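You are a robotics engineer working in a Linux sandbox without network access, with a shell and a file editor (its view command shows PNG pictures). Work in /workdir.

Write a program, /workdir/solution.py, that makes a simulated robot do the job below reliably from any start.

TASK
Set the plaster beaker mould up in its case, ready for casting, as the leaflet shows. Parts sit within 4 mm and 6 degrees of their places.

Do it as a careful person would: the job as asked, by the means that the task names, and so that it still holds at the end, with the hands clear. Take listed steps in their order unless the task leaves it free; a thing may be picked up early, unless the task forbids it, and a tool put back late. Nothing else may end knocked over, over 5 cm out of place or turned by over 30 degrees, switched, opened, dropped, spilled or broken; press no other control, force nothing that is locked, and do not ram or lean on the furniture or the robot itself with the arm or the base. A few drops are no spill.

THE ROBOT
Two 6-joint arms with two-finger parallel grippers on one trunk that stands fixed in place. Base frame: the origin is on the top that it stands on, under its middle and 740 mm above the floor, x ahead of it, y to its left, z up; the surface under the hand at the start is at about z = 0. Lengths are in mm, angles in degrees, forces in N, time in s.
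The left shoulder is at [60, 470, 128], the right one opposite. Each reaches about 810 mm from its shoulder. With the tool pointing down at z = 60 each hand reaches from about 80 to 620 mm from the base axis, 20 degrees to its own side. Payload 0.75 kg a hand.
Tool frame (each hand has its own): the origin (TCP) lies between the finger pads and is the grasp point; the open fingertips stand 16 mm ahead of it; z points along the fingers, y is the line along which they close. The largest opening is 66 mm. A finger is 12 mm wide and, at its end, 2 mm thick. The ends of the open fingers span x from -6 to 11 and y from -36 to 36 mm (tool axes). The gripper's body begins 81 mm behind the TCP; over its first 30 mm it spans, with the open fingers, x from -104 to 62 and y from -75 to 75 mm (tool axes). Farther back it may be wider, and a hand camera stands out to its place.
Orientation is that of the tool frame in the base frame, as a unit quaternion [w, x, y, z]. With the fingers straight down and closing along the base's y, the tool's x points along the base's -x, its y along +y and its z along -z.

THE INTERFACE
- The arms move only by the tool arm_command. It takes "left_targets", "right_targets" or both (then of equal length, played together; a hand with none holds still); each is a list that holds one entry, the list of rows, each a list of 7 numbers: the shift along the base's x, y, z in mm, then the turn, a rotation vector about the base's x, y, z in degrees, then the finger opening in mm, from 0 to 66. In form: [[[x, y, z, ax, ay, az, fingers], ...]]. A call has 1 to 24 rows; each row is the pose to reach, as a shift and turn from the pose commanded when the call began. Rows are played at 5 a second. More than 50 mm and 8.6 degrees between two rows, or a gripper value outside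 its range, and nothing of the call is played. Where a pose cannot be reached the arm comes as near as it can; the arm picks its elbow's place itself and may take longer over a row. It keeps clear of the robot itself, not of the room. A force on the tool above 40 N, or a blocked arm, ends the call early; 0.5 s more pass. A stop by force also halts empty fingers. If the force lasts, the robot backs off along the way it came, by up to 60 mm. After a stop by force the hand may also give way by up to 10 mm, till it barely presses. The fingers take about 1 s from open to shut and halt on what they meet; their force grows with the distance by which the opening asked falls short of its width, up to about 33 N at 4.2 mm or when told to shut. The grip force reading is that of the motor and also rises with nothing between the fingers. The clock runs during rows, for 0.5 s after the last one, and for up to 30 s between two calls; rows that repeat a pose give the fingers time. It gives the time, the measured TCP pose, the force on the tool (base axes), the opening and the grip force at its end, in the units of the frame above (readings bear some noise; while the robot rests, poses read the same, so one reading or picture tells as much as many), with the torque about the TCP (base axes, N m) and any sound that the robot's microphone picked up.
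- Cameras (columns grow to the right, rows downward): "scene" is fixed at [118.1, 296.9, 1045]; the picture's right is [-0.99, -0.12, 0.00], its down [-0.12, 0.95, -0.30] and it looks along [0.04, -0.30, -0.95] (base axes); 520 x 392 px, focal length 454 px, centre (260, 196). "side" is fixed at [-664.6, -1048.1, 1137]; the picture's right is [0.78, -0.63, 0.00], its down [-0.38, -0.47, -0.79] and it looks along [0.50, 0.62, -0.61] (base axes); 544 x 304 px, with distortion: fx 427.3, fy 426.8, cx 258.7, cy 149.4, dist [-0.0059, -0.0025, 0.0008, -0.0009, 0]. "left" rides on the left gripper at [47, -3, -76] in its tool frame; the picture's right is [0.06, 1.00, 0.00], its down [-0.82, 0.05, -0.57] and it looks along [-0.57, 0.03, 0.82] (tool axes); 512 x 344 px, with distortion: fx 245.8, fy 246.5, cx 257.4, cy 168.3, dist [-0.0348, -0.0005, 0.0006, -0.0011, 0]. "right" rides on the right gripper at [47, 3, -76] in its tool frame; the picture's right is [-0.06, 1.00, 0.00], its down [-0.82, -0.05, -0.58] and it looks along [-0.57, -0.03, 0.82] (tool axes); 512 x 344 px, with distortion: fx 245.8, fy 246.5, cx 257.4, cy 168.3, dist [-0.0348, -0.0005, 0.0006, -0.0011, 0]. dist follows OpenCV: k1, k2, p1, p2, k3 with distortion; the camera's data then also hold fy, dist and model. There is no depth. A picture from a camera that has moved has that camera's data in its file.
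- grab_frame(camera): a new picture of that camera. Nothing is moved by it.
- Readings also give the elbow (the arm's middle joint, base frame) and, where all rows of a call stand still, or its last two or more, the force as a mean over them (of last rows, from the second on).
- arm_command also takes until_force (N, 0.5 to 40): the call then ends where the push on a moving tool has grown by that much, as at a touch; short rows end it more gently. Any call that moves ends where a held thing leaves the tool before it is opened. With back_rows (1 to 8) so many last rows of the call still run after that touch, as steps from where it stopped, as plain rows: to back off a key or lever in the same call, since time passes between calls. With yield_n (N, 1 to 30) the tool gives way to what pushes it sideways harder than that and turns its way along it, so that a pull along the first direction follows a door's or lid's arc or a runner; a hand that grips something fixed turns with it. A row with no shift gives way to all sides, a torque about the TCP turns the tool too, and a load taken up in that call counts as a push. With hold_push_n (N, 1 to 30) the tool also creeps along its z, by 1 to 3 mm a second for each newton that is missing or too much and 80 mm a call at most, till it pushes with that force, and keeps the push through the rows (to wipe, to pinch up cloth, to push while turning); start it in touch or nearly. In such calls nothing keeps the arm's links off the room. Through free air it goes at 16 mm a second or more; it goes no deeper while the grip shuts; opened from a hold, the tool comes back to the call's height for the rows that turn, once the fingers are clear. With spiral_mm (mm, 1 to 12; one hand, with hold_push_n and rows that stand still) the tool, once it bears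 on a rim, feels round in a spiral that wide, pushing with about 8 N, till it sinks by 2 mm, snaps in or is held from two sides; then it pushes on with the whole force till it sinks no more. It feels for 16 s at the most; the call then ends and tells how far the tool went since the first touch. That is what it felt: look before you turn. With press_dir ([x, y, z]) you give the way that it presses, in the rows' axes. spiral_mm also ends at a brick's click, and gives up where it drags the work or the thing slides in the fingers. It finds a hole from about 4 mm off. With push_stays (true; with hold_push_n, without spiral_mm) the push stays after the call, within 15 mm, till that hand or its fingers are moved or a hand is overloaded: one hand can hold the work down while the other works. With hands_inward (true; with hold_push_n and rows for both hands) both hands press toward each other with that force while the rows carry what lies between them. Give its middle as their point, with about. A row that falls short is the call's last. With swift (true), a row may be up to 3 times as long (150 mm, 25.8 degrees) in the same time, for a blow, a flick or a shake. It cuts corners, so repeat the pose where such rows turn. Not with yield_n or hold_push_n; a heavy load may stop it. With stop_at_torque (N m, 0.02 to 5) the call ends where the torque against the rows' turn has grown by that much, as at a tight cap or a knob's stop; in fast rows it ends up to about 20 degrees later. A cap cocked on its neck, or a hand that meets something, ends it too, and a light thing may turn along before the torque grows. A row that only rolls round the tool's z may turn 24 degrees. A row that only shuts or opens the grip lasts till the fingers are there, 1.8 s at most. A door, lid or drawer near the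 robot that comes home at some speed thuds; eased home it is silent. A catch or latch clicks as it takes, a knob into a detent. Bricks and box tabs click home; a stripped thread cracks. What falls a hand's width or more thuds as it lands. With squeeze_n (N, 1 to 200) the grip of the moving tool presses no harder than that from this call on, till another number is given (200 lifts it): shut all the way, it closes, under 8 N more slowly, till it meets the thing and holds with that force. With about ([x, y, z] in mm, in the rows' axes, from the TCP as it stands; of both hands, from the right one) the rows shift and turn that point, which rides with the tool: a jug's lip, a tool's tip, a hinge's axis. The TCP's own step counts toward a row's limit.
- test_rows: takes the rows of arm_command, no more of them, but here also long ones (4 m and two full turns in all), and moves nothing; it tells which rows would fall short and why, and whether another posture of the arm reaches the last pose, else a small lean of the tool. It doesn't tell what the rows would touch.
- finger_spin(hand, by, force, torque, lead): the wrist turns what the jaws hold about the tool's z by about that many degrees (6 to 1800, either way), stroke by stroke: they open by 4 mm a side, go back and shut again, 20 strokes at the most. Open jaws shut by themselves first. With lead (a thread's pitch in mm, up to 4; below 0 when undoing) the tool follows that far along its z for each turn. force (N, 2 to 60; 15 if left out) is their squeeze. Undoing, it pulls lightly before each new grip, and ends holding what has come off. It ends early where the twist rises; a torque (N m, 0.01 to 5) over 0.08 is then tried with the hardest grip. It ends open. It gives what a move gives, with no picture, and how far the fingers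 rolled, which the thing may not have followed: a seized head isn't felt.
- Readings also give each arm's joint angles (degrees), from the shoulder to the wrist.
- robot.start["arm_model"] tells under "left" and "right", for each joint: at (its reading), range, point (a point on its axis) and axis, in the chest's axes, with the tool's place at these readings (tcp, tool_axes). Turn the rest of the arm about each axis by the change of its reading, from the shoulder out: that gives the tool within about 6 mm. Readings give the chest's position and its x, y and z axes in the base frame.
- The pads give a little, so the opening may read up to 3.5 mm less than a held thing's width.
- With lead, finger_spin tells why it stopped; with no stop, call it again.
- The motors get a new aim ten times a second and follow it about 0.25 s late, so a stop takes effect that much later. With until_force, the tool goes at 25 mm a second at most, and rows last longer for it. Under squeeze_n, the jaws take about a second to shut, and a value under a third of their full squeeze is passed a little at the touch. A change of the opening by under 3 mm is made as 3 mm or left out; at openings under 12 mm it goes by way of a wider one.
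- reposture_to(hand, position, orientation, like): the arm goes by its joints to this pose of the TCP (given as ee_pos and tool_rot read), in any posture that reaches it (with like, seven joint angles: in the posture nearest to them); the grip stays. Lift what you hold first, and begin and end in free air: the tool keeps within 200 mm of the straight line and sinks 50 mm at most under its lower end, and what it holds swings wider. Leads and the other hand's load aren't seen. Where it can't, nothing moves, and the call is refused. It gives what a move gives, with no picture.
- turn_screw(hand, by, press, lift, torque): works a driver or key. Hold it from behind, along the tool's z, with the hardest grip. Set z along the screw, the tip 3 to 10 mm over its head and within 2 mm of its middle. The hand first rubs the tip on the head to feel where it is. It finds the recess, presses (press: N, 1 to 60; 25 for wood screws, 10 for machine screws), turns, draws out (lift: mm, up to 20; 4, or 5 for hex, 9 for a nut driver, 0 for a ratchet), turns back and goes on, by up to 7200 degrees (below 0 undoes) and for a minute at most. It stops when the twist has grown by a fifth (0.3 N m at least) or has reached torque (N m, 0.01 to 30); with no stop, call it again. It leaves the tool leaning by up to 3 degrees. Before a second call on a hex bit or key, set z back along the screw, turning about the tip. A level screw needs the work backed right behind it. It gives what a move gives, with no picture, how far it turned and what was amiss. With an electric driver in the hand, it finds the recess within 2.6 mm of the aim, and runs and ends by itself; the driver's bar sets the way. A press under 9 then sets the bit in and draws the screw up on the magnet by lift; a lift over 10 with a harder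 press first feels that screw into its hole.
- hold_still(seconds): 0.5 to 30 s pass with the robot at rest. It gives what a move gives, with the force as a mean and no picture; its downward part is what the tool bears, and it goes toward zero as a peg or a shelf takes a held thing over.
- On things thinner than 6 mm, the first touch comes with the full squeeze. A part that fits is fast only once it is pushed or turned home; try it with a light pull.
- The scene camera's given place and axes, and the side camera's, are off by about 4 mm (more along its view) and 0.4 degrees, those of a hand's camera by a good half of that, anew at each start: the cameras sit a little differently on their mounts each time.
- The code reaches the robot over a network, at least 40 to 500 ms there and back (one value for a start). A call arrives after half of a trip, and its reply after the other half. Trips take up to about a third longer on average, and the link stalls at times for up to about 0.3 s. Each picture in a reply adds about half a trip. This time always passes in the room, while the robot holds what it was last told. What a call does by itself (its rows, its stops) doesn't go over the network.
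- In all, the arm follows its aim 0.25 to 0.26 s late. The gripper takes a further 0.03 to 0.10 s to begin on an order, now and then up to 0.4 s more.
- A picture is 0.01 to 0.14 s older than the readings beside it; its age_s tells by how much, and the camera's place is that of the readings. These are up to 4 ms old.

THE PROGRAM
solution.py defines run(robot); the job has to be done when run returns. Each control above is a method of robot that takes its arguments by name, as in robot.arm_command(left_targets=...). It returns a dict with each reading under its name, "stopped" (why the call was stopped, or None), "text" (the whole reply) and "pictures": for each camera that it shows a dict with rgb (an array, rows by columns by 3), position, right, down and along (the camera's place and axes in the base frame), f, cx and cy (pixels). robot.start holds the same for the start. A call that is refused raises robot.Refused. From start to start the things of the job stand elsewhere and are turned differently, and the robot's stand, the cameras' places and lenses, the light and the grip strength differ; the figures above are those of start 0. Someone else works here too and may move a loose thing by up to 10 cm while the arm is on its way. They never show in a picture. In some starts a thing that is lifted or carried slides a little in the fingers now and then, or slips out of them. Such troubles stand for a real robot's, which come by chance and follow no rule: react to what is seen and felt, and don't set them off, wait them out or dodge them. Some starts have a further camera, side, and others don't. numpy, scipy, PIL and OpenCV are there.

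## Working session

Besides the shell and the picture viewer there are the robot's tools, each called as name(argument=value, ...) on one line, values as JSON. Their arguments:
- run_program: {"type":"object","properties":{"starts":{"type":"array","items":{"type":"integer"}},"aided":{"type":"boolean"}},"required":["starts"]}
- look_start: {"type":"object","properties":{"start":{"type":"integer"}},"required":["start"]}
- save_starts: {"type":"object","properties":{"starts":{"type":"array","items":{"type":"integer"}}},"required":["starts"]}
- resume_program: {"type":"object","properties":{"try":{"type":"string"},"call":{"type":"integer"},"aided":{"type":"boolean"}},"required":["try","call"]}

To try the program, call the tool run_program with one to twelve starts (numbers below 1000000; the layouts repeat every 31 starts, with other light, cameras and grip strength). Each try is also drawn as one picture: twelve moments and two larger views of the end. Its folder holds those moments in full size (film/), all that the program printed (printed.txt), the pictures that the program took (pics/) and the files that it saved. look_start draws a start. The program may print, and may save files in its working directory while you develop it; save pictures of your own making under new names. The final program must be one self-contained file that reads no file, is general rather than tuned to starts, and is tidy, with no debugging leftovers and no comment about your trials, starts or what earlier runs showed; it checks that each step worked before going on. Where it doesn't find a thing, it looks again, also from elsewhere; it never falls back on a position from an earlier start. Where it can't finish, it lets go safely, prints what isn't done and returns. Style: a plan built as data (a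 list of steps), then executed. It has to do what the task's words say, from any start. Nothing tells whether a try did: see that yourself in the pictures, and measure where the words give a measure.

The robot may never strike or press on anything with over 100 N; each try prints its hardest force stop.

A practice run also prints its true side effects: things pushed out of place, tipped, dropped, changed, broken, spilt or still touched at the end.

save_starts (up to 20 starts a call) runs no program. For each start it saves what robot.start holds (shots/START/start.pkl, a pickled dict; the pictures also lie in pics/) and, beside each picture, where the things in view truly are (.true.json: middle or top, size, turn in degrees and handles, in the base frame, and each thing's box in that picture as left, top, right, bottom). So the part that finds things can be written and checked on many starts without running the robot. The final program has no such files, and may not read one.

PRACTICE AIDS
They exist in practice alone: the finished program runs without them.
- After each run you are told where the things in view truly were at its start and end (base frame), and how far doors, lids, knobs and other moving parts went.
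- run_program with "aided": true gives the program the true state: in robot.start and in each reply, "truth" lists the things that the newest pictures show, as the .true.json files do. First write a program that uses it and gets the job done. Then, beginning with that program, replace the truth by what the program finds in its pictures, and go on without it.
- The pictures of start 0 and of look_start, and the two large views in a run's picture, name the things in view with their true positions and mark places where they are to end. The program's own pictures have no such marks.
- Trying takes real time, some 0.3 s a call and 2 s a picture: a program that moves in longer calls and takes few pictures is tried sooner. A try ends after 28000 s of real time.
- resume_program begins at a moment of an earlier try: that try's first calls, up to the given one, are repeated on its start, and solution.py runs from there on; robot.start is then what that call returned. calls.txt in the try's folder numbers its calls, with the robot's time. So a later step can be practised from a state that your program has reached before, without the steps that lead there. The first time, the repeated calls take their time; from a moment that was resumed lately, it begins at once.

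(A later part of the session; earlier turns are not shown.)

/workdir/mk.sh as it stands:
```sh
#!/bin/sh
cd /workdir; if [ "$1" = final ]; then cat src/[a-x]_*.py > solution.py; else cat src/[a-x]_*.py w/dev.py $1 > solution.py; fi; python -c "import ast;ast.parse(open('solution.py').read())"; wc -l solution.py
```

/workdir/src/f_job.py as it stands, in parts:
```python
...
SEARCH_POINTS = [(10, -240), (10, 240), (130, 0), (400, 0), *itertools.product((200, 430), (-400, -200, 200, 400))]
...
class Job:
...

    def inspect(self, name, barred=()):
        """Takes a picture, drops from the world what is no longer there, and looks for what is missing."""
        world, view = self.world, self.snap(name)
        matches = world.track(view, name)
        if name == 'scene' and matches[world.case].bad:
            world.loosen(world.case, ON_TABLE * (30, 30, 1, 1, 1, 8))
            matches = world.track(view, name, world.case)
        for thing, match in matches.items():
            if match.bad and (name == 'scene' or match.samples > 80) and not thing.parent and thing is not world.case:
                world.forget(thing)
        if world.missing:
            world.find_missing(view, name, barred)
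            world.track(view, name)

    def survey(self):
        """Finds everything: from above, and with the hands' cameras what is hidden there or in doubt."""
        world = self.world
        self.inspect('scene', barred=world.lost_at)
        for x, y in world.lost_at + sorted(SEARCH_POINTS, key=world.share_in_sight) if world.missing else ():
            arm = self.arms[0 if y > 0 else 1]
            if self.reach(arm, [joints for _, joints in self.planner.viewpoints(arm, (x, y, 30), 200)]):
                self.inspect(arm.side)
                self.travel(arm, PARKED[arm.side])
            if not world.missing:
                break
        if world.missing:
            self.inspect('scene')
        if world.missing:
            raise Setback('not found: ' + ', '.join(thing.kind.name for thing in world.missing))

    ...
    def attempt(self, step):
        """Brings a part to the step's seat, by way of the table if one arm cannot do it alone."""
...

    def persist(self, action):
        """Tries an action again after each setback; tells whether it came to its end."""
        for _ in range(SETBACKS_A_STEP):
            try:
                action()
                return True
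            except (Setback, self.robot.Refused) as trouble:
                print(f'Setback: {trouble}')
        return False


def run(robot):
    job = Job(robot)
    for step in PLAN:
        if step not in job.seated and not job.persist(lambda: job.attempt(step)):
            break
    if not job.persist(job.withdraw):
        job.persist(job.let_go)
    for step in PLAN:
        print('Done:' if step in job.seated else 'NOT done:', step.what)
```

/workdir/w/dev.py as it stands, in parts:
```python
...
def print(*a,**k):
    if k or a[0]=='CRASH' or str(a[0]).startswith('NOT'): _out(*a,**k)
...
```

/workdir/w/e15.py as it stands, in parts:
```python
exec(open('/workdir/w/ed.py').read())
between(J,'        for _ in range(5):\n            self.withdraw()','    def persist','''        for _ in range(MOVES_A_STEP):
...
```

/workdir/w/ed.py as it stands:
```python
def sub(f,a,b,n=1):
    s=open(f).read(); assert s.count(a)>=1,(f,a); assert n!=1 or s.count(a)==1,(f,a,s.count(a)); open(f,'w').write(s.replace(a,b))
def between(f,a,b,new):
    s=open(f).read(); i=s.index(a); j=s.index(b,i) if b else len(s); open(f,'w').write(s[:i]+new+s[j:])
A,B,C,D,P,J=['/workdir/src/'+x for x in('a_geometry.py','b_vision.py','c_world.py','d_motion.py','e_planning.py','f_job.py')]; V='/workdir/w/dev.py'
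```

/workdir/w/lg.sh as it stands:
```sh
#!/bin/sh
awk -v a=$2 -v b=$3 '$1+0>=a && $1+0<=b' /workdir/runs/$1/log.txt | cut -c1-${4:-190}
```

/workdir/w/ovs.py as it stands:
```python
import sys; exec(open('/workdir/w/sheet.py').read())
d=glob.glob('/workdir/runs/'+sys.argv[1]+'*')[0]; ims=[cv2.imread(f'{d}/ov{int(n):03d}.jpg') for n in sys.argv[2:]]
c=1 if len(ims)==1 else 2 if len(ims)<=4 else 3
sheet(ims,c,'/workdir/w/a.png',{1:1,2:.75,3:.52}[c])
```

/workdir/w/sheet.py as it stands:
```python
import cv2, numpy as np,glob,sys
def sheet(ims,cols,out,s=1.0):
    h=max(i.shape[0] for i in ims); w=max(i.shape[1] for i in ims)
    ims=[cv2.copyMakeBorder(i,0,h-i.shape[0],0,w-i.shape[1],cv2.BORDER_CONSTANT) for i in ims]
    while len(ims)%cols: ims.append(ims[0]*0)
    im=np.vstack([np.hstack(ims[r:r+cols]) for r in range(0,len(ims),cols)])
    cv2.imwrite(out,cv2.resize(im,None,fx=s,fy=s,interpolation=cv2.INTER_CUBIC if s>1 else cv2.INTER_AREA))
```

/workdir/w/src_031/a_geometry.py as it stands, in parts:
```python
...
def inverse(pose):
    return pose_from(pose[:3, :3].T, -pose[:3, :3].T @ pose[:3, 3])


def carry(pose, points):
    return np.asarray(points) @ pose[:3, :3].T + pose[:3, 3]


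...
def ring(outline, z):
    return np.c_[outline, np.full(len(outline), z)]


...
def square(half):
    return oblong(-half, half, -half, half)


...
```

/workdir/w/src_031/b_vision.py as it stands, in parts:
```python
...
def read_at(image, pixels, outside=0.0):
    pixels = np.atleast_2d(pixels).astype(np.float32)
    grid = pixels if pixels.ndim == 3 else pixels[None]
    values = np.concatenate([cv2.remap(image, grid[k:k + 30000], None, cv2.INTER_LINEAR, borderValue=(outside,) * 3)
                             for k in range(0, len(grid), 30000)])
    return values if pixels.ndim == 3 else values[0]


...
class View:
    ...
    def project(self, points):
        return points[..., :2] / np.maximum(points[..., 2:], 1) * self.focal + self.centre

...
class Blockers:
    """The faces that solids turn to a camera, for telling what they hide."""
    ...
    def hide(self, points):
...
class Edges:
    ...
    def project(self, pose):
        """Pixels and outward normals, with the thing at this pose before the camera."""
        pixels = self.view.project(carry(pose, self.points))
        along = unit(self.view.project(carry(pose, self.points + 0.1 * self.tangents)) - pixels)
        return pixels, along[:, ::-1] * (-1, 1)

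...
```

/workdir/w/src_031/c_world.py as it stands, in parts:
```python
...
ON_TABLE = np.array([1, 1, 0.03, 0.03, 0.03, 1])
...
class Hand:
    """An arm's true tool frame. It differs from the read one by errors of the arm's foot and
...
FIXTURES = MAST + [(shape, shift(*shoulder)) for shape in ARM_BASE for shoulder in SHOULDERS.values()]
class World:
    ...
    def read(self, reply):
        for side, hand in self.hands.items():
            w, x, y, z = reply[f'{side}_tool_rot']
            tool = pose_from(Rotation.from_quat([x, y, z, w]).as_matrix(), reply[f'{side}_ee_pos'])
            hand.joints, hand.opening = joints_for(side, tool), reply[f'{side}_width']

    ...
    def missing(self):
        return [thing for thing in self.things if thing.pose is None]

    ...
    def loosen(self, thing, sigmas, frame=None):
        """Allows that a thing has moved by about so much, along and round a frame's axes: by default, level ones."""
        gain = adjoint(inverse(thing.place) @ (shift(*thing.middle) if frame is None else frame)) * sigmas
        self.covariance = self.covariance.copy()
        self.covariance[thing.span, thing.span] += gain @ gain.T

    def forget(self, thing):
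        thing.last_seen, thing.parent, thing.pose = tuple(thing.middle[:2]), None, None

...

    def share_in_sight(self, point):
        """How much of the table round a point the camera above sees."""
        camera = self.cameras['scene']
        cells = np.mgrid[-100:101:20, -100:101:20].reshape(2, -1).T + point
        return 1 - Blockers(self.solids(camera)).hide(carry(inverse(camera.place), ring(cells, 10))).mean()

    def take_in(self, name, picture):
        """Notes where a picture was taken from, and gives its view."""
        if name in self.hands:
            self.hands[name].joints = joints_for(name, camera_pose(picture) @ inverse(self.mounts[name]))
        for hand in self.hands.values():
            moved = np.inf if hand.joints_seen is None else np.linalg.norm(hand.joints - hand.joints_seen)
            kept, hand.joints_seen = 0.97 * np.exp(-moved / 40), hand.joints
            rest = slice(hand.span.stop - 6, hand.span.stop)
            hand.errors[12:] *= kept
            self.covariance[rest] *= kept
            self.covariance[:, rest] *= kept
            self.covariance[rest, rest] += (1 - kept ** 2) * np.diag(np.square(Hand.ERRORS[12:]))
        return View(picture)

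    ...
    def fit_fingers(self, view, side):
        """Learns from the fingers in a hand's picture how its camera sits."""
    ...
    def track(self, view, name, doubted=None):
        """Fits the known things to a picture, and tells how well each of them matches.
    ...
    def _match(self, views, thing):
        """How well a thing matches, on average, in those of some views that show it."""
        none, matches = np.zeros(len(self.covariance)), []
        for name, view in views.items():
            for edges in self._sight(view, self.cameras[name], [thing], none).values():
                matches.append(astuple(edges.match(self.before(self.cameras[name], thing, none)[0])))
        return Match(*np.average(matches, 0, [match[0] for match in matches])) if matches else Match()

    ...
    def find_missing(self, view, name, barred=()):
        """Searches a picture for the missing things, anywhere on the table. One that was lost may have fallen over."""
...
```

View /workdir/w/a.png

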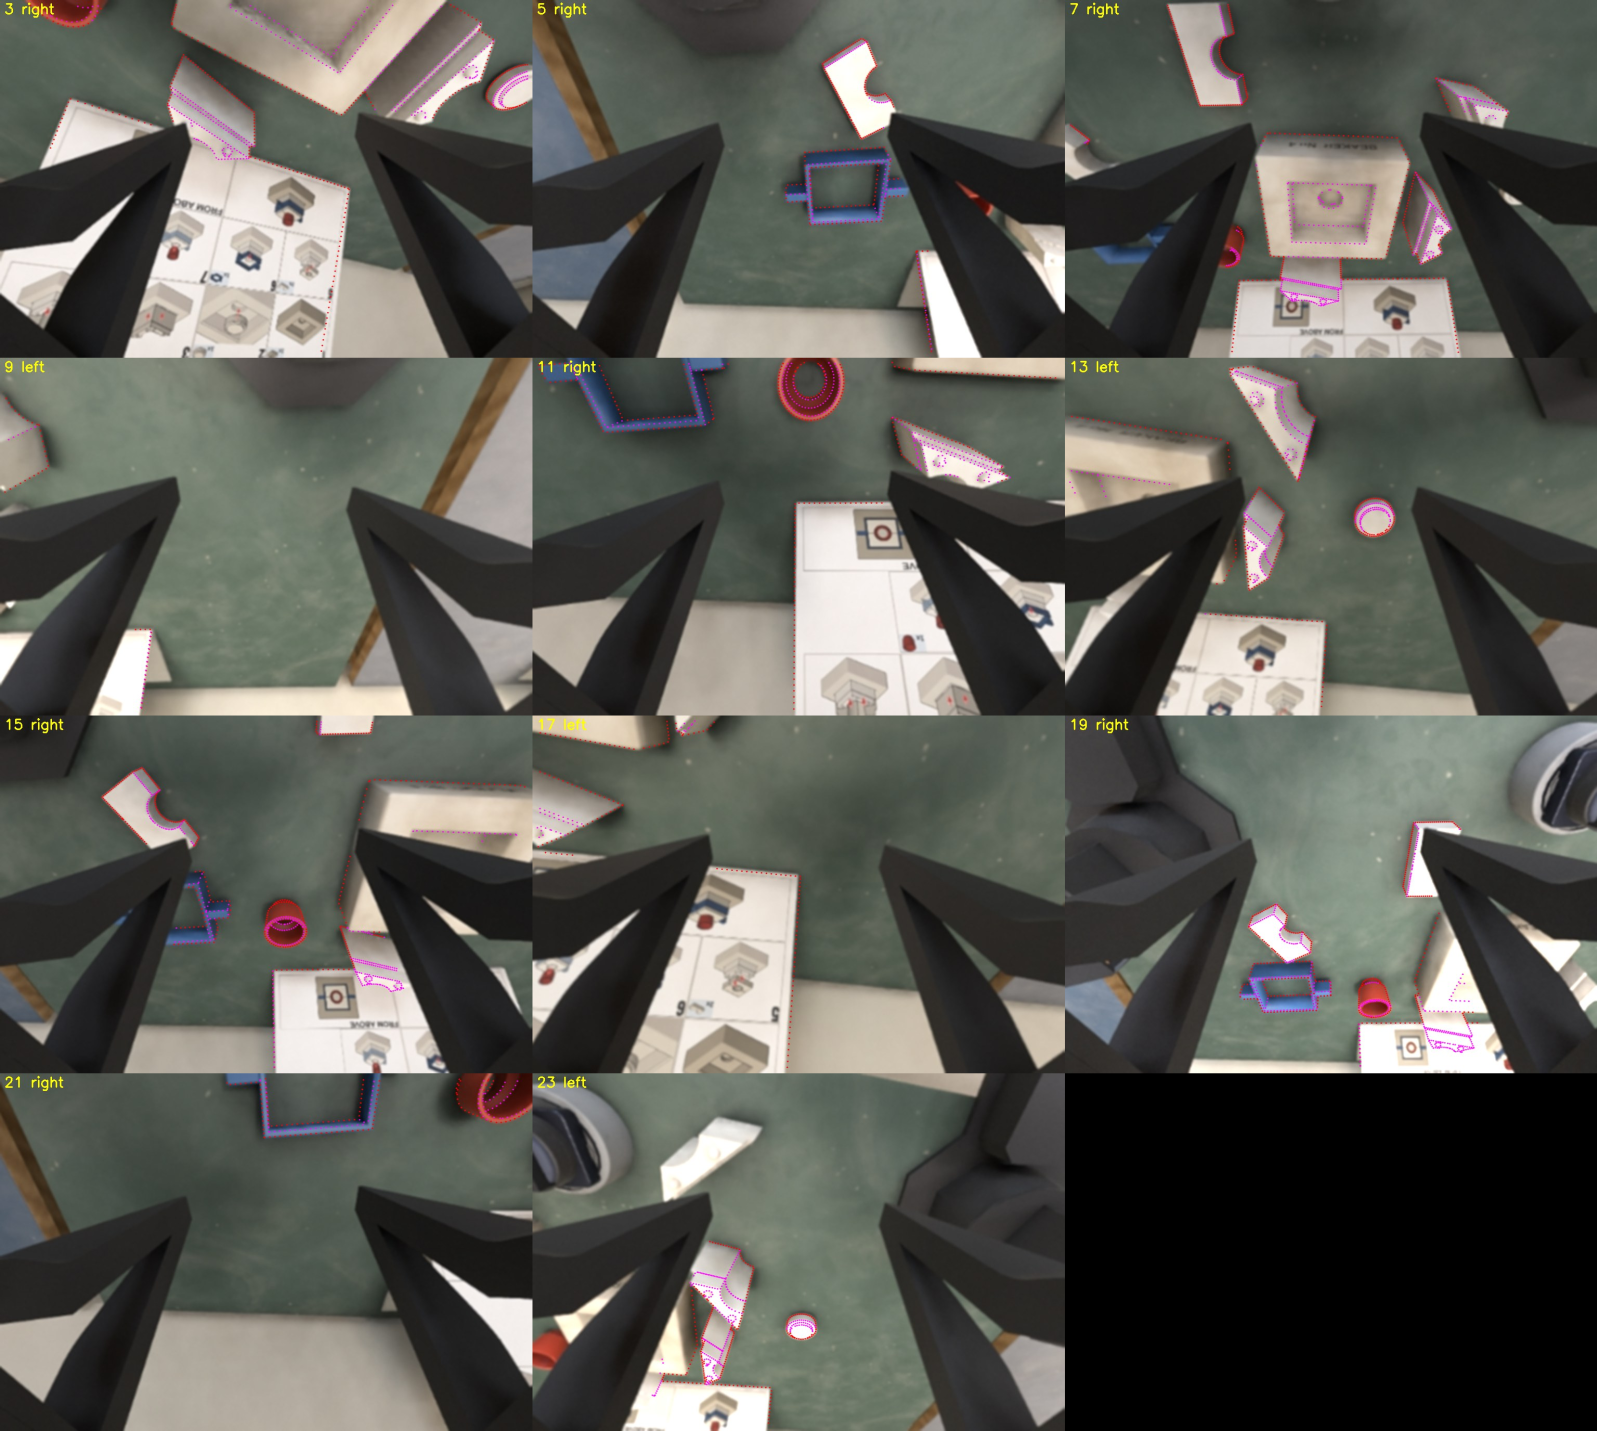

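```bash
cd /workdir && python w/ovs.py 031_start70 7 8 10 12; w/lg.sh 031_start70 20 60 | cut -c1-190 | head -30; for r in 020_start22 023_start21 023_start42 030_start54; do echo == $r; awk '/transfer/{exit} {print}' runs/$r/log.txt | cut -c1-150; done; cat w/rp.py
```

```text
 23   70   pic7 right 0.3s ca1:269/79/95
 26   78   pic8 right 0.2s ca1:241/30/30! fo4:95/21/9! si5:208/29/13! si6:192/16/31! si8:171/29/5!
 26   78   find 8.4s missing ['side piece', 'side piece', 'side piece'] leaflet [603.8 116.4 -84.8] [([621.0, 111.0], -85.0)]
 26   78   pic9 right 0.1s ca1:241/31/30?
 29   93   pic10 right 0.2s ca1:220/81/96 fo4:104/26/36!
 29   93   find 4.5s missing ['side piece', 'side piece'] leaflet [603.8 116.4 -84.8] [([621.0, 111.0], -85.0)]
 29   93   pic11 right 0.1s ca1:217/82/97
 32  106   pic12 right 0.1s ca1:248/52/67 si7:145/39/68?
 32  106   find 1.8s missing ['side piece'] leaflet [603.8 116.4 -84.8] [([621.0, 111.0], -85.0)]
 32  106   pic13 right 0.1s ca1:247/55/83 si7:147/39/83?
 34  118   errors left [-8.5  5.5 -0.8 -0.1  0.1  0.0  0.4 -0.1  0.1 -1.4  0.5  2.7]
 34  118   errors right [-10.5  -6.6   2.0   0.3   0.4  -0.0  -1.8  -0.4   0.0   9.1  -2.1  -0.3]
 35  118   pic14 scene 0.1s ca1:227/81/100
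 35  118   find 3.9s missing ['side piece'] leaflet [603.8 116.4 -84.8] []
 35  118   pic15 scene 0.1s ca1:227/82/100
 37  128   pic16 left 0.1s ca1:28/64/36
 37  128   find 2.1s missing [] leaflet [603.8 116.4 -84.8] []
 37  128   pic17 left 0.1s ca1:28/59/35
 38  135  transfer 0.5s left foot piece 4 at [ 357.9  268.0   13.0] tilt 0 to case
 41  142   pic18 left 0.3s ca1:56/100/30 fo4:182/73/100 | chg [ 0.2 -0.3 -0.0 -0.0  0.0  0.1] err [-0.1  0.0 -0.0 -0.0]
 42  145   slide miss [ 0.7  0.0 -0.6  0.2  0.1 -0.0] F [-4.4  2.9 -2.7] w 66.0
 43  145   pic19 left 0.2s ca1:33/100/19 fo4:182/78/100 | chg [-0.0 -0.0 -0.0  0.0  0.0 -0.3] err [-0.1  0.0 -0.0 -0.0]
 43  145   trim  miss [ 0.4  0.0 -0.7  0.2  0.2 -0.4]
 44  148   slide miss [-0.6  0.8  0.1  0.1 -0.0 -0.0] F [-0.4 -0.9 -3.2] w 66.0
 46  151   trim  miss [-0.6  0.4  0.1 -0.0 -0.0 -0.0]
 47  153   fingers 0 -> 48.9 32.6
 48  156   slide miss [ 0.2 -0.4  1.7 -0.1 -0.0  0.1] F [-0.8  0.3 -2.4] w 48.9
 49  156   pic20 left 0.2s ca1:32/100/0 fo4:204/79/98 | chg [-0.1 -0.5 -0.3 -0.5  0.2 -0.0] err [-0.3  0.0  0.1  0.0]
 54  177   watcher 1.2s [ 123.9   14.3  218.4]
 56  177   pic21 left 0.3s ca1:206/77/86 fo4:202/65/88 | chg [-0.3 -0.0 -0.0 -0.1 -0.5  0.0] err [-0.8  0.7 -0.0  0.0]
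== 020_start22
  4  370   pic1 scene 0.1s ca1:201/75/100
  4  370   find 4.0s missing [] leaflet [ 635.0  -44.8 -100.5] []
  4  370   pic2 scene 0.1s ca1:201/75/100
  6  380   pic3 left 0.1s 
  6  380   find 1.9s missing [] leaflet [ 635.0  -44.8 -100.5] []
  6  380   pic4 left 0.2s 
  6  380 NOTE 0 (array([ 325.1,  407.0,   14.1]), -93.45, np.float64(95.95405206751535))
  6  380 NOTE ==== drag 76 8 200
  9  394   pic5 left 0.3s si7:189/95/99 | chg [-0.2  0.0 -0.2 -0.0 -0.1 -0.0] err [-0.3  1.2 -1.9 -0.5] tilt 94
 10  397   slide miss [-0.9 -0.1 -0.4  0.1  0.2  0.1] F [ 0.2  0.4  0.4] w 66.1
 11  399 REPLY arm_command None []
 12  401 SETBACK the left arm fell short
 12  401 NOTE w 66.1
 13  403   fingers 66 -> 66.1 0.0
 14  406   slide miss [ 0.6 -0.2 -0.1  0.0  0.0  0.2] F [-1.1 -1.2 -1.5] w 66.1
 15  406   pic6 left 0.0s 
 15  406   find 1.5s missing [] leaflet [ 635.0  -44.8 -100.5] []
 15  406   pic7 left 0.2s 
 15  406 NOTE ==== drag 76 8 10
 17  412   pic8 left 0.2s si7:189/99/99 | chg [-0.1  0.0 -0.2 -0.0 -0.0  0.0] err [-0.4  1.2 -1.8 -0.5] tilt 94
 18  416   slide miss [-0.7  0.4  1.0  0.0  0.0 -0.2] F [ 1.4  0.3  1.7] w 66.1
 19  419   slide miss [ 0.9 -0.0 -1.4  0.0  0.1 -0.0] F [-3.2  1.0  2.2] w 66.1
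 20  421   slide miss [-0.5  1.1 -1.8  0.2  0.4 -0.0] F [-3.0 -1.4  0.4] w 66.1
 21  421   pic9 left 0.3s si7:257/61/94 | chg [ 0.0  0.2 -3.4 -0.0 -0.2 -0.0] err [-1.0  1.2 -1.2 -0.4] tilt 94
 21  421   pic10 left 0.2s si7:263/72/99 | chg [ 0.0  0.3 -4.1 -0.0 -0.2 -0.0] err [-1.0  1.2 -1.9 -0.3] tilt 94
 22  426   fingers 0 -> 56.5 8.8
 23  426 NOTE closed w 56.5 tip [ 283.8  402.3   11.2] {'centre': [333.0, 402.0, 15.0], 'yaw': 96.0, 'tilt': 94}
 25  430 NOTE later w 56.5 tip [ 283.8  402.3   11.2] {'centre': [333.0, 402.0, 15.0], 'yaw': 96.0, 'tilt': 94}
 26  434   slide miss [ 1.0  0.3  0.5 -0.0 -0.1  0.0] F [ 0.6  1.8 -0.2] w 56.0
 27  434 NOTE pulled w 56.0 tip [ 263.0  401.8   10.7] {'centre': [314.0, 402.0, 15.0], 'yaw': 96.0, 'tilt': 94}
 28  439 REPLY arm_command stopped in row 13 (left hand): the held thing left the tool; the commanded pose is now the measured one []
 29  440 SETBACK stopped in row 13 (left hand): the held thing left the tool; the commanded pose is now the measured one
 29  440 NOTE w 27.5
 30  443   fingers 66 -> 65.5 0.1
 31  446   slide miss [ 0.0  0.7  0.8 -0.1  0.2  0.1] F [ 1.1 -0.4 -0.8] w 65.5
 32  446   pic11 left 0.0s 
 32  446   find 1.7s missing ['side piece'] leaflet [ 635.0  -44.8 -100.5] []
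 32  446   pic12 left 0.0s 
 32  446 NOTE ==== const 76 8 200
 32  446 CRASH Traceback (most recent call last):
  File "solution.py", line 1788, in run
    try: _run(_Robot(robot))
         ~~~~^^^^^^^^^^^^^^^
  File "solution.py", line 1817, in _run
    J.travel(arm,arm.hand.joints_for(shift(z=40)@part.place@shift(z=4)@g)); J.check_free(arm,part)
                                     ~~~~~~~~~~~^~~~~~~~~~~
ValueError: matmul: Input operand 1 does not have enough dimensions (has 0, gufunc core with signature (n?,k),(k,m?)->(n?,m?) requires 1)

 32  446 END
== 023_start21
  0    0 STEP the foot piece into the recess
  7   16   pic1 scene 0.0s 
  7   16   find 4.0s missing ['collar half'] leaflet [ 650.0 -141.5  -86.9] []
  7   16   pic2 scene 0.3s ca1:226/93/100
 10   28   pic3 right 0.3s ca1:210/76/93
 10   28   find 0.6s missing ['collar half'] leaflet [ 650.0 -141.5  -86.9] [([666.0, -132.0], -87.0)]
 10   28   pic4 right 0.1s ca1:211/77/92
 14   42   pic5 right 0.1s ca1:143/66/100
 14   42   find 0.6s missing ['collar half'] leaflet [ 650.0 -141.5  -86.9] [([666.0, -132.0], -87.0)]
 14   42   pic6 right 0.1s ca1:144/65/100
 18   54   pic7 right 0.1s ca1:136/70/87
 18   54   find 0.6s missing ['collar half'] leaflet [ 650.0 -141.5  -86.9] []
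 18   54   pic8 right 0.1s ca1:136/72/87
 22   67   pic9 right 0.1s 
 22   67   find 0.7s missing [] leaflet [ 650.0 -141.5  -86.9] []
 22   67   pic10 right 0.1s 
 26   82   pic11 left 0.3s ca1:292/81/94
 29   93   pic12 left 0.1s ca1:232/84/91
 32  100   pic13 left 0.1s ca1:229/70/73
 35  108   pic14 left 0.1s ca1:295/83/97
 41  129   pic15 right 0.2s ca1:262/79/94
 43  135   pic16 right 0.1s ca1:271/87/94
 45  140   pic17 right 0.1s ca1:255/76/97
 47  146   pic18 right 0.1s ca1:263/78/89
 49  155   errors left [-2.2 -6.5 -0.3  0.1 -0.2 -0.0 -0.6  0.3  0.1  1.2  1.6  2.3]
 49  155   errors right [-10.0  -8.4  -1.2  -0.1  -0.3  -0.0  -0.9   0.0  -0.2   2.8  -0.2  -0.9]
 50  155   pic19 scene 0.1s ca1:226/94/100
== 023_start42
  0    0 STEP the foot piece into the recess
  5    9   pic1 scene 0.0s 
  5    9   find 5.7s missing ['foot piece'] leaflet [661.5 147.2 -84.9] []
  5    9   pic2 scene 0.3s ca1:211/74/100
  7   21   pic3 left 0.3s ca1:145/85/100
  7   21   find 0.7s missing ['foot piece'] leaflet [661.5 147.2 -84.9] [([662.0, 141.0], -85.0)]
  7   21   pic4 left 0.1s ca1:145/86/100
 11   34   pic5 right 0.2s ca1:183/70/76
 11   34   find 0.8s missing ['foot piece'] leaflet [661.5 147.2 -84.9] [([662.0, 141.0], -85.0)]
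 11   34   pic6 right 0.1s ca1:184/64/75
 15   46   pic7 left 0.1s 
 15   46   find 0.9s missing ['foot piece'] leaflet [661.5 147.2 -84.9] []
 15   46   pic8 left 0.1s 
 19   58   pic9 left 0.1s ca1:141/65/82
 19   58   find 0.8s missing [] leaflet [661.5 147.2 -84.9] []
 19   58   pic10 left 0.1s ca1:143/66/81
 24   74   pic11 left 0.1s ca1:266/88/84
 26   79   pic12 left 0.1s ca1:244/82/94
 29   88   pic13 left 0.1s ca1:268/92/97
 31   93   pic14 left 0.1s ca1:244/81/88
 37  117   pic15 right 0.1s ca1:292/85/97
 40  124   pic16 right 0.1s ca1:210/78/93
 43  130   pic17 right 0.1s ca1:238/83/93
 46  140   pic18 right 0.1s ca1:279/81/99
 48  150   errors left [-0.5  3.0 -1.1 -0.1 -0.1  0.0  0.7  0.1 -0.0 -1.5 -0.6 -0.5]
 48  150   errors right [ 2.0  4.2  2.0 -0.2 -0.0  0.0  1.0  0.0  0.1 -2.3 -1.4 -1.9]
 49  150   pic19 scene 0.1s ca1:211/75/100
== 030_start54
  0    0 STEP the foot piece into the recess
  6   14   pic1 scene 0.0s 
  6   14   find 3.6s missing ['filling cup'] leaflet [563.9 -84.2 -94.2] []
  6   14   pic2 scene 0.3s ca1:208/91/100
  9   25   pic3 right 0.3s ca1:65/96/100
  9   25   find 1.0s missing [] leaflet [563.9 -84.2 -94.2] [([587.0, -89.0], -94.0)]
  9   25   pic4 right 0.1s ca1:65/97/100
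 14   42   pic5 left 0.3s ca1:287/84/99
 17   50   pic6 left 0.1s ca1:229/83/85
 19   55   pic7 left 0.1s ca1:230/78/82
 22   62   pic8 left 0.2s ca1:296/83/95 co9:66/49/-16!
 28   85   pic9 right 0.1s ca1:248/84/91
 30   90   pic10 right 0.1s ca1:268/86/96
 32   96   pic11 right 0.1s ca1:270/88/96
 34  101   pic12 right 0.1s ca1:257/79/97
 36  108   errors left [ 4.4  2.1  0.2  0.0  0.1  0.0  0.1 -0.0  0.0 -0.6  1.8 -3.1]
 36  108   errors right [ 3.4  0.5 -0.7  0.2  0.1 -0.0 -0.6 -0.2 -0.0  2.1  1.8 -0.9]
 37  108   pic13 scene 0.1s ca1:208/89/100
"""replays a run with the source it was made with, and dumps the state before each look at a part"""
import os,sys,glob,pickle,json
os.environ['OMP_NUM_THREADS']=os.environ['OPENBLAS_NUM_THREADS']='1'
for f in sorted(glob.glob(sys.argv[1]+'/[a-x]_*.py')): exec(compile(open(f).read(),f,'exec'))
cv2.setNumThreads(1)
def loadpic(f):
    d=json.load(open(f[:-4]+'.json')); d['rgb']=cv2.imread(f)[:,:,::-1]; return d
def state(W):
    par=lambda t:None if t.parent is None else 'case' if t.parent is W.case else t.parent.side
    return dict(cov=W.covariance.astype(np.float64).copy(),hands={k:(h.errors.copy(),h.joints,h.opening,h.joints_seen) for k,h in W.hands.items()},cams={k:c.pose for k,c in W.cameras.items()},things=[(par(t),t.pose) for t in W.things])
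for d in sys.argv[2:]:
    st,rec=pickle.load(open(d+'/rec.pkl','rb')); n=sum(r[0]=='grab_frame' for r in rec); pics=sorted(glob.glob(d+'/pics/*.png'))[-n:]
    class R:
        start=st; Refused=KeyError; i=0; p=0; shots=[]
        def __getattr__(s,name):
            def f(**kw):
                n,_,r=rec[R.i]; assert n==name,(R.i,n,name); R.i+=1
                if n=='grab_frame': r=dict(r,pictures={kw['camera']:loadpic(pics[R.p])}); R.shots.append((kw['camera'],pics[R.p],r.get('truth'))); R.p+=1
                return r
            return f
    out=[]; old={}
    for nm in('check_held','check_free'):
        old[nm]=getattr(Job,nm)
        def g(J,arm,*a,nm=nm,**k):
            part=arm.load if nm=='check_held' else a[0]; R.shots=[]
            out.append(dict(what=nm,call=R.i,side=arm.side,part=J.world.things.index(part),state=state(J.world),shots=R.shots))
            try: return old[nm](J,arm,*a,**k)
            finally: R.shots=[]
        setattr(Job,nm,g)
    _p=print; print=lambda *a:0
    try: run(R())
    except Exception as e: _p('stopped',repr(e))
    print=_p
    for nm in old: setattr(Job,nm,old[nm])
    print(d,R.i,len(rec),len(out)); pickle.dump(out,open(d+'/looks.pkl','wb'))
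```

View /workdir/w/a.png

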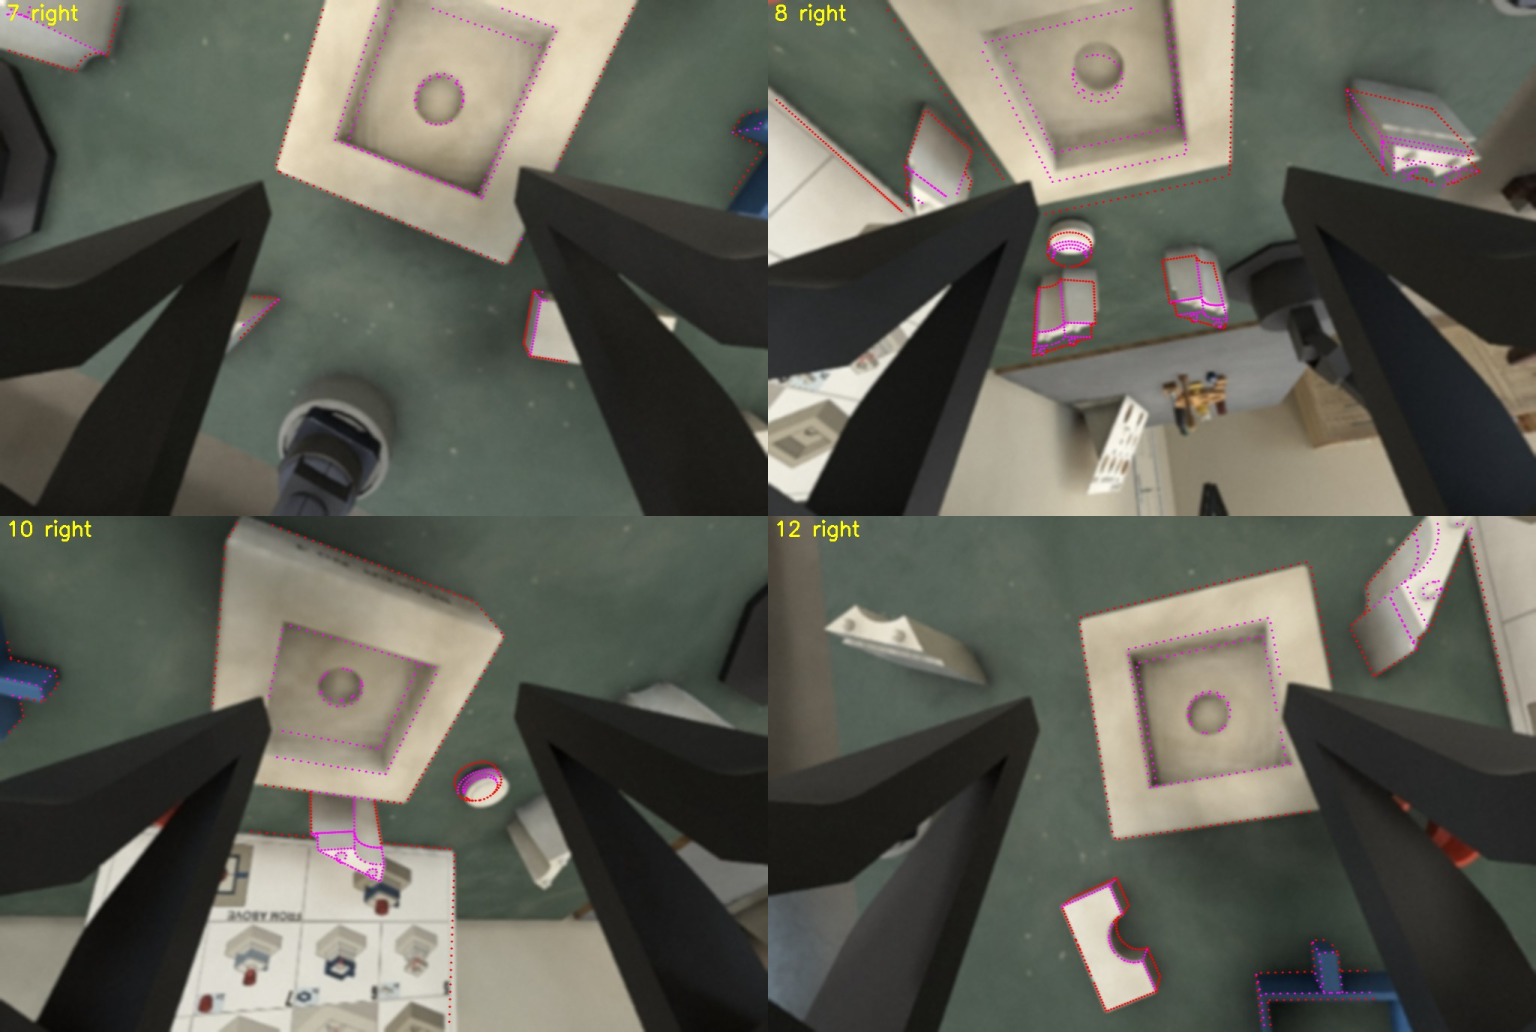

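```bash
cd /workdir && cat w/ed.py && cp -r src w/src_032 && grep -h "  errors " runs/0[23]*/log.txt | sed 's/.*\[//; s/\]//' | sort -u | python -c "
import sys,numpy as np
a=np.array([[float(x) for x in l.split()] for l in sys.stdin]); np.set_printoptions(precision=1,suppress=True,linewidth=200)
print(len(a)); print(np.sqrt((a**2).mean(0))); print(abs(a).max(0)); print(np.sort(abs(a[:,9]))[-12:])"
cat > w/t50.py <<'E'
"""replays the pictures of the first survey and the calibration with some source"""
import os,sys,glob,pickle,json
os.environ['OMP_NUM_THREADS']=os.environ['OPENBLAS_NUM_THREADS']='1'
for f in sorted(glob.glob(sys.argv[1]+'/[a-x]_*.py')): exec(compile(open(f).read(),f,'exec'))
cv2.setNumThreads(1); np.set_printoptions(precision=1,suppress=True,linewidth=220)
def loadpic(f):
    d=json.load(open(f[:-4]+'.json')); d['rgb']=cv2.imread(f)[:,:,::-1]; return d
def one(d):
    st,rec=pickle.load(open(d+'/rec.pkl','rb')); n=sum(r[0]=='grab_frame' for r in rec); pics=sorted(glob.glob(d+'/pics/*.png'))[-n:]
    end=int([l for l in open(d+'/log.txt') if ' transfer ' in l][0].split()[0])
    class R: start=st
    J=Job(R); W=J.world; out=[]
    for a in J.arms: W.fit_fingers(W.take_in(a.side,st['pictures'][a.side]),a.side)
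    p=0
    for nm,kw,r in rec[:end]:
        if nm!='grab_frame': W.read(r); continue
        c=kw['camera']; pic=loadpic(pics[p]); p+=1; V=[]
        def snap(name): V.append(W.take_in(name,pic)); return V[0]
        J.snap=snap; J.inspect(c); m=W._match({c:V[0]},W.case)
        out.append('%s%.0f%s'%(c[0],100*m.sharp,'-%d'%len(W.missing) if W.missing else ''))
        if p==1 and W.missing and hasattr(W,'unexplained'): out.append(str([(q,round(float(W.unexplained(V[0],q)),2)) for q in sorted(SEARCH_POINTS,key=lambda q:-W.unexplained(V[0],q))][:4]))
    return d[5:]+' '+' '.join(out)+' '+' '.join(str(h.errors[9:12]) for h in W.hands.values())
from multiprocessing import Pool
with Pool(os.cpu_count()) as P:
    for s in P.imap(one,sys.argv[2:]): print(s,flush=True)
E
nproc; time python w/t50.py w/src_032 runs/031_start* runs/030_start*
```

```text
def sub(f,a,b,n=1):
    s=open(f).read(); assert s.count(a)>=1,(f,a); assert n!=1 or s.count(a)==1,(f,a,s.count(a)); open(f,'w').write(s.replace(a,b))
def between(f,a,b,new):
    s=open(f).read(); i=s.index(a); j=s.index(b,i) if b else len(s); open(f,'w').write(s[:i]+new+s[j:])
A,B,C,D,P,J=['/workdir/src/'+x for x in('a_geometry.py','b_vision.py','c_world.py','d_motion.py','e_planning.py','f_job.py')]; V='/workdir/w/dev.py'
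56
[6.3 3.8 0.8 0.1 0.2 0.  0.8 0.2 0.2 2.3 1.3 2.4]
[15.7  8.4  2.   0.3  1.   0.   1.8  0.8  0.7  9.1  3.1  6.2]
[2.7 2.7 2.8 2.9 3.3 3.3 3.3 3.4 3.4 3.6 3.9 9.1]
2
031_start59 s92 l76 l81 l88 l82 r74 r76 r88 r77 s92 [-2.2 -0.4 -1.3] [-0.2 -0.3  0.1]
031_start60 s81 l74 l86 l90 l81 r86 r79 r83 r76 s82 [-1.5 -1.8 -2.4] [-2.2  2.2 -0.4]
031_start61 s92 l88 l73 l72 l89 r87 r70 r79 r80 s92 [-0.4  0.  -0.3] [-1.2 -1.   3.3]
031_start62 s95 l78 l85 l90 l84 r78 r85 r78 r88 s94 [ 2.2 -1.7 -4.3] [ 0.5  0.1 -0.8]
031_start63 s91 l80 l79 l85 l83 r83 r82 r90 r84 s92 [-1.4 -3.1 -1.6] [1.2 0.  0.1]
031_start64 s92-1 r81-1 r0-1 r74-1 l0-1 r100-1 l42-1 r60-1 l99-1 r60-1 r0-1 l63 l78 l90 l78 l71 r73 r88 r80 r79 s92 [2.7 2.  4.1] [0.6 1.7 2.7]
031_start66 s80 l81 l86 l71 l78 r82 r84 r83 r78 s80 [-1.   1.7  0.5] [-1.3 -1.6  0.4]
031_start67 s80 l81 l86 l79 l79 r75 r76 r77 r72 s81 [-2.7 -1.2 -0.5] [1.3 1.7 1.5]
031_start68 s94 l82 l79 l78 l82 r84 r87 r80 r78 s94 [-0.5 -0.5 -6.2] [-3.3  1.4  3.1]
031_start69 s95 l85 l86 l75 l81 r80 r86 r90 r82 s96 [-2.3 -0.3 -0.6] [-1.  -1.1 -1.8]
031_start70 s82 l88 l84 l79 l89 r76 r31-3 r81-2 r53-1 s82 l63 [-1.4  0.4  2.8] [ 9.1 -2.1 -0.3]
031_start71 s88 l75 l84 l88 l86 r80 r88 r77 r82 s87 [-1.4 -0.3 -0.4] [ 0.5 -1.  -1.3]
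030_start3 s92 l86 l91 l84 l85 r81 r90 r79 r88 s93 [-3.4 -0.7  1.4] [ 1.8 -0.3  2.9]
030_start44 s77 l81 l73 l70 r88 r88 r78 r79 s77 [-3.3  2.   2.5] [-1.8  1.  -1.3]
030_start45 s89 l82 l82 l88 l82 r80 r79 r84 r81 s91 [-1.6 -1.   3.2] [-2.6 -0.8 -3.6]
030_start47 s82 l84 l87 l73 l84 r83 r87 r80 r79 s81 [-3.6 -2.4 -1.6] [1.7 0.7 1.9]
030_start49 s84 l70 l86 l77 l72 r70 r80 r87 r77 s87 [0.4 0.3 4.5] [ 0.6 -0.5  5.3]
030_start51 s79 l76 l78 l84 l78 r78 r85 r87 r79 s80 [ 2.1  0.9 -1.9] [-1.2  1.  -2.9]
030_start54 s91-1 r96 l84 l84 l79 l82 r84 r86 r87 r79 s89 [-0.6  1.8 -3.1] [ 2.1  1.8 -0.9]
030_start58 s89 l71 l77 l84 l78 r82 r80 r74 r72 s88 [0.3 2.7 3.4] [ 1.1  0.9 -0.4]
real	1m11.683s
user	2m13.187s
sys	0m6.685s
```

```bash
cd /workdir && python - <<'E'
import pickle,glob,numpy as np
np.set_printoptions(precision=1,suppress=True,linewidth=200)
for f in sorted(glob.glob('runs/031_start70/snap*.pkl')): print(f[-7:],pickle.load(open(f,'rb'))['err']['right'][:12])
E
python - <<'E'
exec(open('/workdir/w/ed.py').read())
between(C,"    def share_in_sight(","    def take_in(",'''    def unexplained(self, view, point):
        """How much of the table round a point is covered in a view from above, and not by a known thing."""
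        eye = inverse(self.cameras['scene'].place)
        cells = carry(eye, ring(np.mgrid[-120:121:20, -120:121:20].reshape(2, -1).T + point, 0))
        known = [(thing.kind.shape, thing.place) for thing in self.known] + FIXTURES
        explained = Blockers([(shape, eye @ pose) for shape, pose in known]).hide(cells)
        return (~explained & (read_at(view.paint['plaster'], view.project(cells)) > -0.5)).mean()

''')
sub(C,'''    def forget(self, thing):''','''    def doubt(self, hand):
        """Allows that an arm's errors are not as they were learnt."""
        self.covariance[hand.span, hand.span] += 0.25 * np.diag(np.square(Hand.ERRORS))

    def forget(self, thing):''')
between(J,"    def inspect(","            arm = self.arms[0 if y > 0",'''    def inspect(self, name, barred=()):
        """Gives a new view, after dropping from the world what is no longer there and looking for what is missing."""
        world, view = self.world, self.snap(name)
        matches = world.track(view, name)
        if name == 'scene' and matches[world.case].bad:
            world.loosen(world.case, ON_TABLE * (30, 30, 1, 1, 1, 8))
            matches = world.track(view, name, world.case)
        elif name != 'scene' and matches[world.case].samples > 150 and matches[world.case].sharp < 0.55:
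            world.doubt(world.hands[name])
            matches = world.track(view, name)
        for thing, match in matches.items():
            if match.bad and (name == 'scene' or match.samples > 80) and not thing.parent and thing is not world.case:
                world.forget(thing)
        if world.missing:
            world.find_missing(view, name, barred)
            world.track(view, name)
        return view

    def survey(self):
        """Finds everything: from above, and with the hands' cameras what is hidden there or in doubt."""
        world = self.world
        overview = self.inspect('scene', barred=world.lost_at)
        likeliest = sorted(SEARCH_POINTS, key=lambda point: -world.unexplained(overview, point))
        for x, y in world.lost_at + likeliest if world.missing else ():
''')
sub(J,"if step not in job.seated and not job.persist(lambda: job.attempt(step)):","if not job.persist(job.attempt, step):")
sub(J,"    def persist(self, action):","    def persist(self, action, *arguments):")
sub(J,"                action()\n","                action(*arguments)\n")
E
python w/t50.py src runs/031_start70 runs/031_start64 runs/023_start21 runs/023_start42 runs/030_start54
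```

```text
006.pkl [0. 0. 0. 0. 0. 0. 0. 0. 0. 0. 0. 0.]
034.pkl [-10.5  -6.6   2.    0.3   0.4  -0.   -1.8  -0.4   0.    9.1  -2.1  -0.3]
073.pkl [-14.1  -3.8   1.2   0.3   0.4  -0.   -2.5  -0.7   0.3   9.5  -1.9  -1.1]
112.pkl [-15.5  -3.    1.2   0.6   0.3  -0.   -2.8  -0.5   0.5   9.6  -2.   -1.4]
153.pkl [-15.3  -5.1   2.5   0.6   0.1  -0.   -2.9  -0.1   0.2   9.9  -2.1  -1.5]
190.pkl [-15.4  -4.9   2.2   0.6   0.2  -0.   -2.9  -0.2   0.2   9.9  -2.2  -1.6]
227.pkl [-15.3  -5.    2.3   0.6   0.2  -0.   -2.9  -0.2   0.2   9.9  -2.2  -1.6]
262.pkl [-15.2  -5.1   1.7   0.7   0.2  -0.   -2.9  -0.1   0.2   9.9  -2.2  -1.6]
299.pkl [-15.5  -4.8   1.3   0.7   0.2  -0.   -2.9  -0.2   0.3   9.9  -2.2  -1.6]
359.pkl [-15.6  -5.    1.4   0.8   0.1  -0.   -2.9  -0.1   0.2   9.9  -2.2  -1.6]
031_start70 s82 l88 l84 l79 l89 r76 r76 r82 r81 s82 l58 [-1.4  0.4  2.8] [10.  -2.4 -1.2]
031_start64 s92-1 [((10, 240), 0.3), ((430, -400), 0.11), ((430, -200), 0.11), ((400, 0), 0.07)] r81-1 r0-1 r74-1 l0-1 r100-1 l42-1 r60-1 l99-1 r60-1 r0-1 l63 l78 l90 l78 l71 r73 r88 r80 r79 s92 [2.7 2.  4.1] [0.6 1.7 2.7]
023_start21 s94-1 [((10, -240), 0.26), ((10, 240), 0.2), ((200, -200), 0.1), ((430, -400), 0.09)] r76-1 r65-1 r71-1 r80 l81 l83 l70 l84 r78 r87 r77 r78 s93 [1.2 1.6 2.2] [ 2.8 -0.3 -0.9]
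023_start42 s74-1 [((10, -240), 0.37), ((10, 240), 0.18), ((200, 200), 0.08), ((430, -200), 0.07)] l86-1 r69-1 l51-1 l66 l88 l83 l92 l82 r85 r78 r81 r79 s75 [-1.5 -0.6 -0.5] [-2.3 -1.4 -1.8]
030_start54 s91-1 [((430, -200), 0.12), ((400, 0), 0.1), ((10, -240), 0.05), ((200, -200), 0.05)] r96 l84 l84 l79 l82 r84 r86 r87 r79 s89 [-0.6  1.8 -3.1] [ 2.1  1.8 -0.9]
```

```bash
cd /workdir && python - <<'E'
s=open('w/t50.py').read()
s=s.replace("    p=0\n","""    p=0; rng=np.random.default_rng(int(d.split('start')[1])+int(os.environ.get('SEED',0))); true=pickle.load(open(sorted(glob.glob(d+'/snap*.pkl'))[-1],'rb'))['err']
    for k,h in W.hands.items():
        e=np.zeros(18); e[:12]=rng.standard_normal(12)*np.array([6,3,1,.1,.2,0,.9,.4,.4,2.3,1.4,2.4])*float(os.environ['K']); h.errors=true[k]+e; h.errors[12:]=0; out.append(str(e[[0,1,6,9,10,11]].round().astype(int)))
""").replace("' '.join(str(h.errors[9:12]) for h in W.hands.values())","' '.join('%.1f'%abs(h.errors-true[k])[9:12].max() for k,h in W.hands.items())").replace("if p==1 and","if 0 and")
open('w/t51.py','w').write(s)
E
K=2 python w/t51.py src runs/031_start* runs/030_start*
```

```text
031_start59 [-12  10   0   1   3   3] [13  0  2  7  2 -2] s92 l75 l81 l88 l82 r74 r76 r88 r77 s92 0.7 0.7
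031_start60 [-13  -2   2   4   1   1] [10  2  2  0  0 -5] s81 l74 l87 l89 l81 r85 r79 r83 r75 s82 0.7 0.1
031_start61 [-7 -6  2 13 -3 -2] [14  4 -1 -6  1 -4] s92 l45 l74 l72 l89 r73 r72 r81 r79 s92 1.2 0.2
031_start62 [-12  -9   0  -1  -3  -2] [16 -6  1  1  2  2] s95 l79 l86 l90 l84 r78 r85 r79 r88 s94 0.4 1.0
031_start63 [ 9 14  3 11  3  6] [ -8 -12   0   1  -1   1] s91 l79 l78 l85 l84 r83 r81 r89 r84 s91 0.1 0.4
031_start64 [-6 -1 -2 -2  1 -5] [-16  -4   1  -3   2   3] s92-1 r80-1 r0-1 r74-1 l0-1 r100-1 l44-1 r59-1 l99-1 r58-1 r0-1 l61 l78 l90 l79 l70 r72 r89 r81 r79 s92 0.2 0.2
031_start66 [ 6 -3  1  1  1 -1] [12 -5  0 -2  1  5] s80 l81 l87 l70 l79 r81 r85 r84 r78 s80 0.3 0.3
031_start67 [-7  0  1  4 -2 -1] [15 -8  1  1  3 -1] s80 l81 l86 l79 l81 r76 r75 r77 r73 s80 0.3 0.4
031_start68 [ 22   5   0   4   2 -10] [17  4  1  4  1  6] s94 l83 l80 l80 l83 r85 r87 r79 r77 s94 0.4 0.6
031_start69 [ 9  2  2 -2  2 -2] [ 9  4  3 -2  1  3] s95 l85 l85 l76 l80 r79 r85 r89 r82 s96 0.1 0.7
031_start70 [-1 -6  1 -4  1  7] [-13  -3  -1   5   2  -4] s82 l88 l84 l79 l89 r84 r74 r82 r81 s81 l61 0.3 0.7
031_start71 [ 1  3  1 -1  2  0] [-5  2  0  6 -3  4] s88 l75 l84 l89 l86 r79 r89 r77 r82 s88 0.2 0.3
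030_start3 [ 24 -15  -4  15   1  -2] [-3 -4  2  7  2 -2] s92 l84 l90 l88-1 l84-1 r82-1 r91 r78 r88 s93 0.7 0.5
030_start44 [17  1 -1 -2  2  1] [-9  2  1 -4 -1  3] s77 l81 l76 l71 r88 r88 r77 r79 s77 0.1 0.4
030_start45 [-5 -4  1  2  0 -3] [-8 -1  0 -5 -4 -4] s89 l82 l81 l88 l79 r79 r78 r84 r81 s91 0.2 0.3
030_start47 [-8  1 -1 -4  0  3] [3 5 0 3 2 6] s82 l83 l87 l74 l84 r83 r87 r79 r79 s81 0.2 0.7
030_start49 [ 7  8 -1 -9  0  0] [29  7 -1 -1  0  3] s84 l63 l74 l74 l71 r69 r81 r87 r80 s91 0.3 0.5
030_start51 [-7 -4 -1 -5 -1  1] [ 3 11  1  7 -4 -3] s79 l77 l78 l85 l79 r34 r78 r85 r79 s80 0.2 1.3
030_start54 [-12  -1  -1  -2   7 -12] [-4 -5 -2 -5  3  1] s91-1 r96 l23-4 l89-2 l79-2 l81-2 r84-2 r84-1 r87 r80 s89 0.2 0.4
030_start58 [-7  1  1 -1 -1 -1] [-10  -4   1   0   3  -7] s89 l71 l82 l84 l77 r83 r80 r74 r72 s87 0.4 0.2
```

```bash
cd /workdir && ./mk.sh
```

```text
2164 solution.py
```

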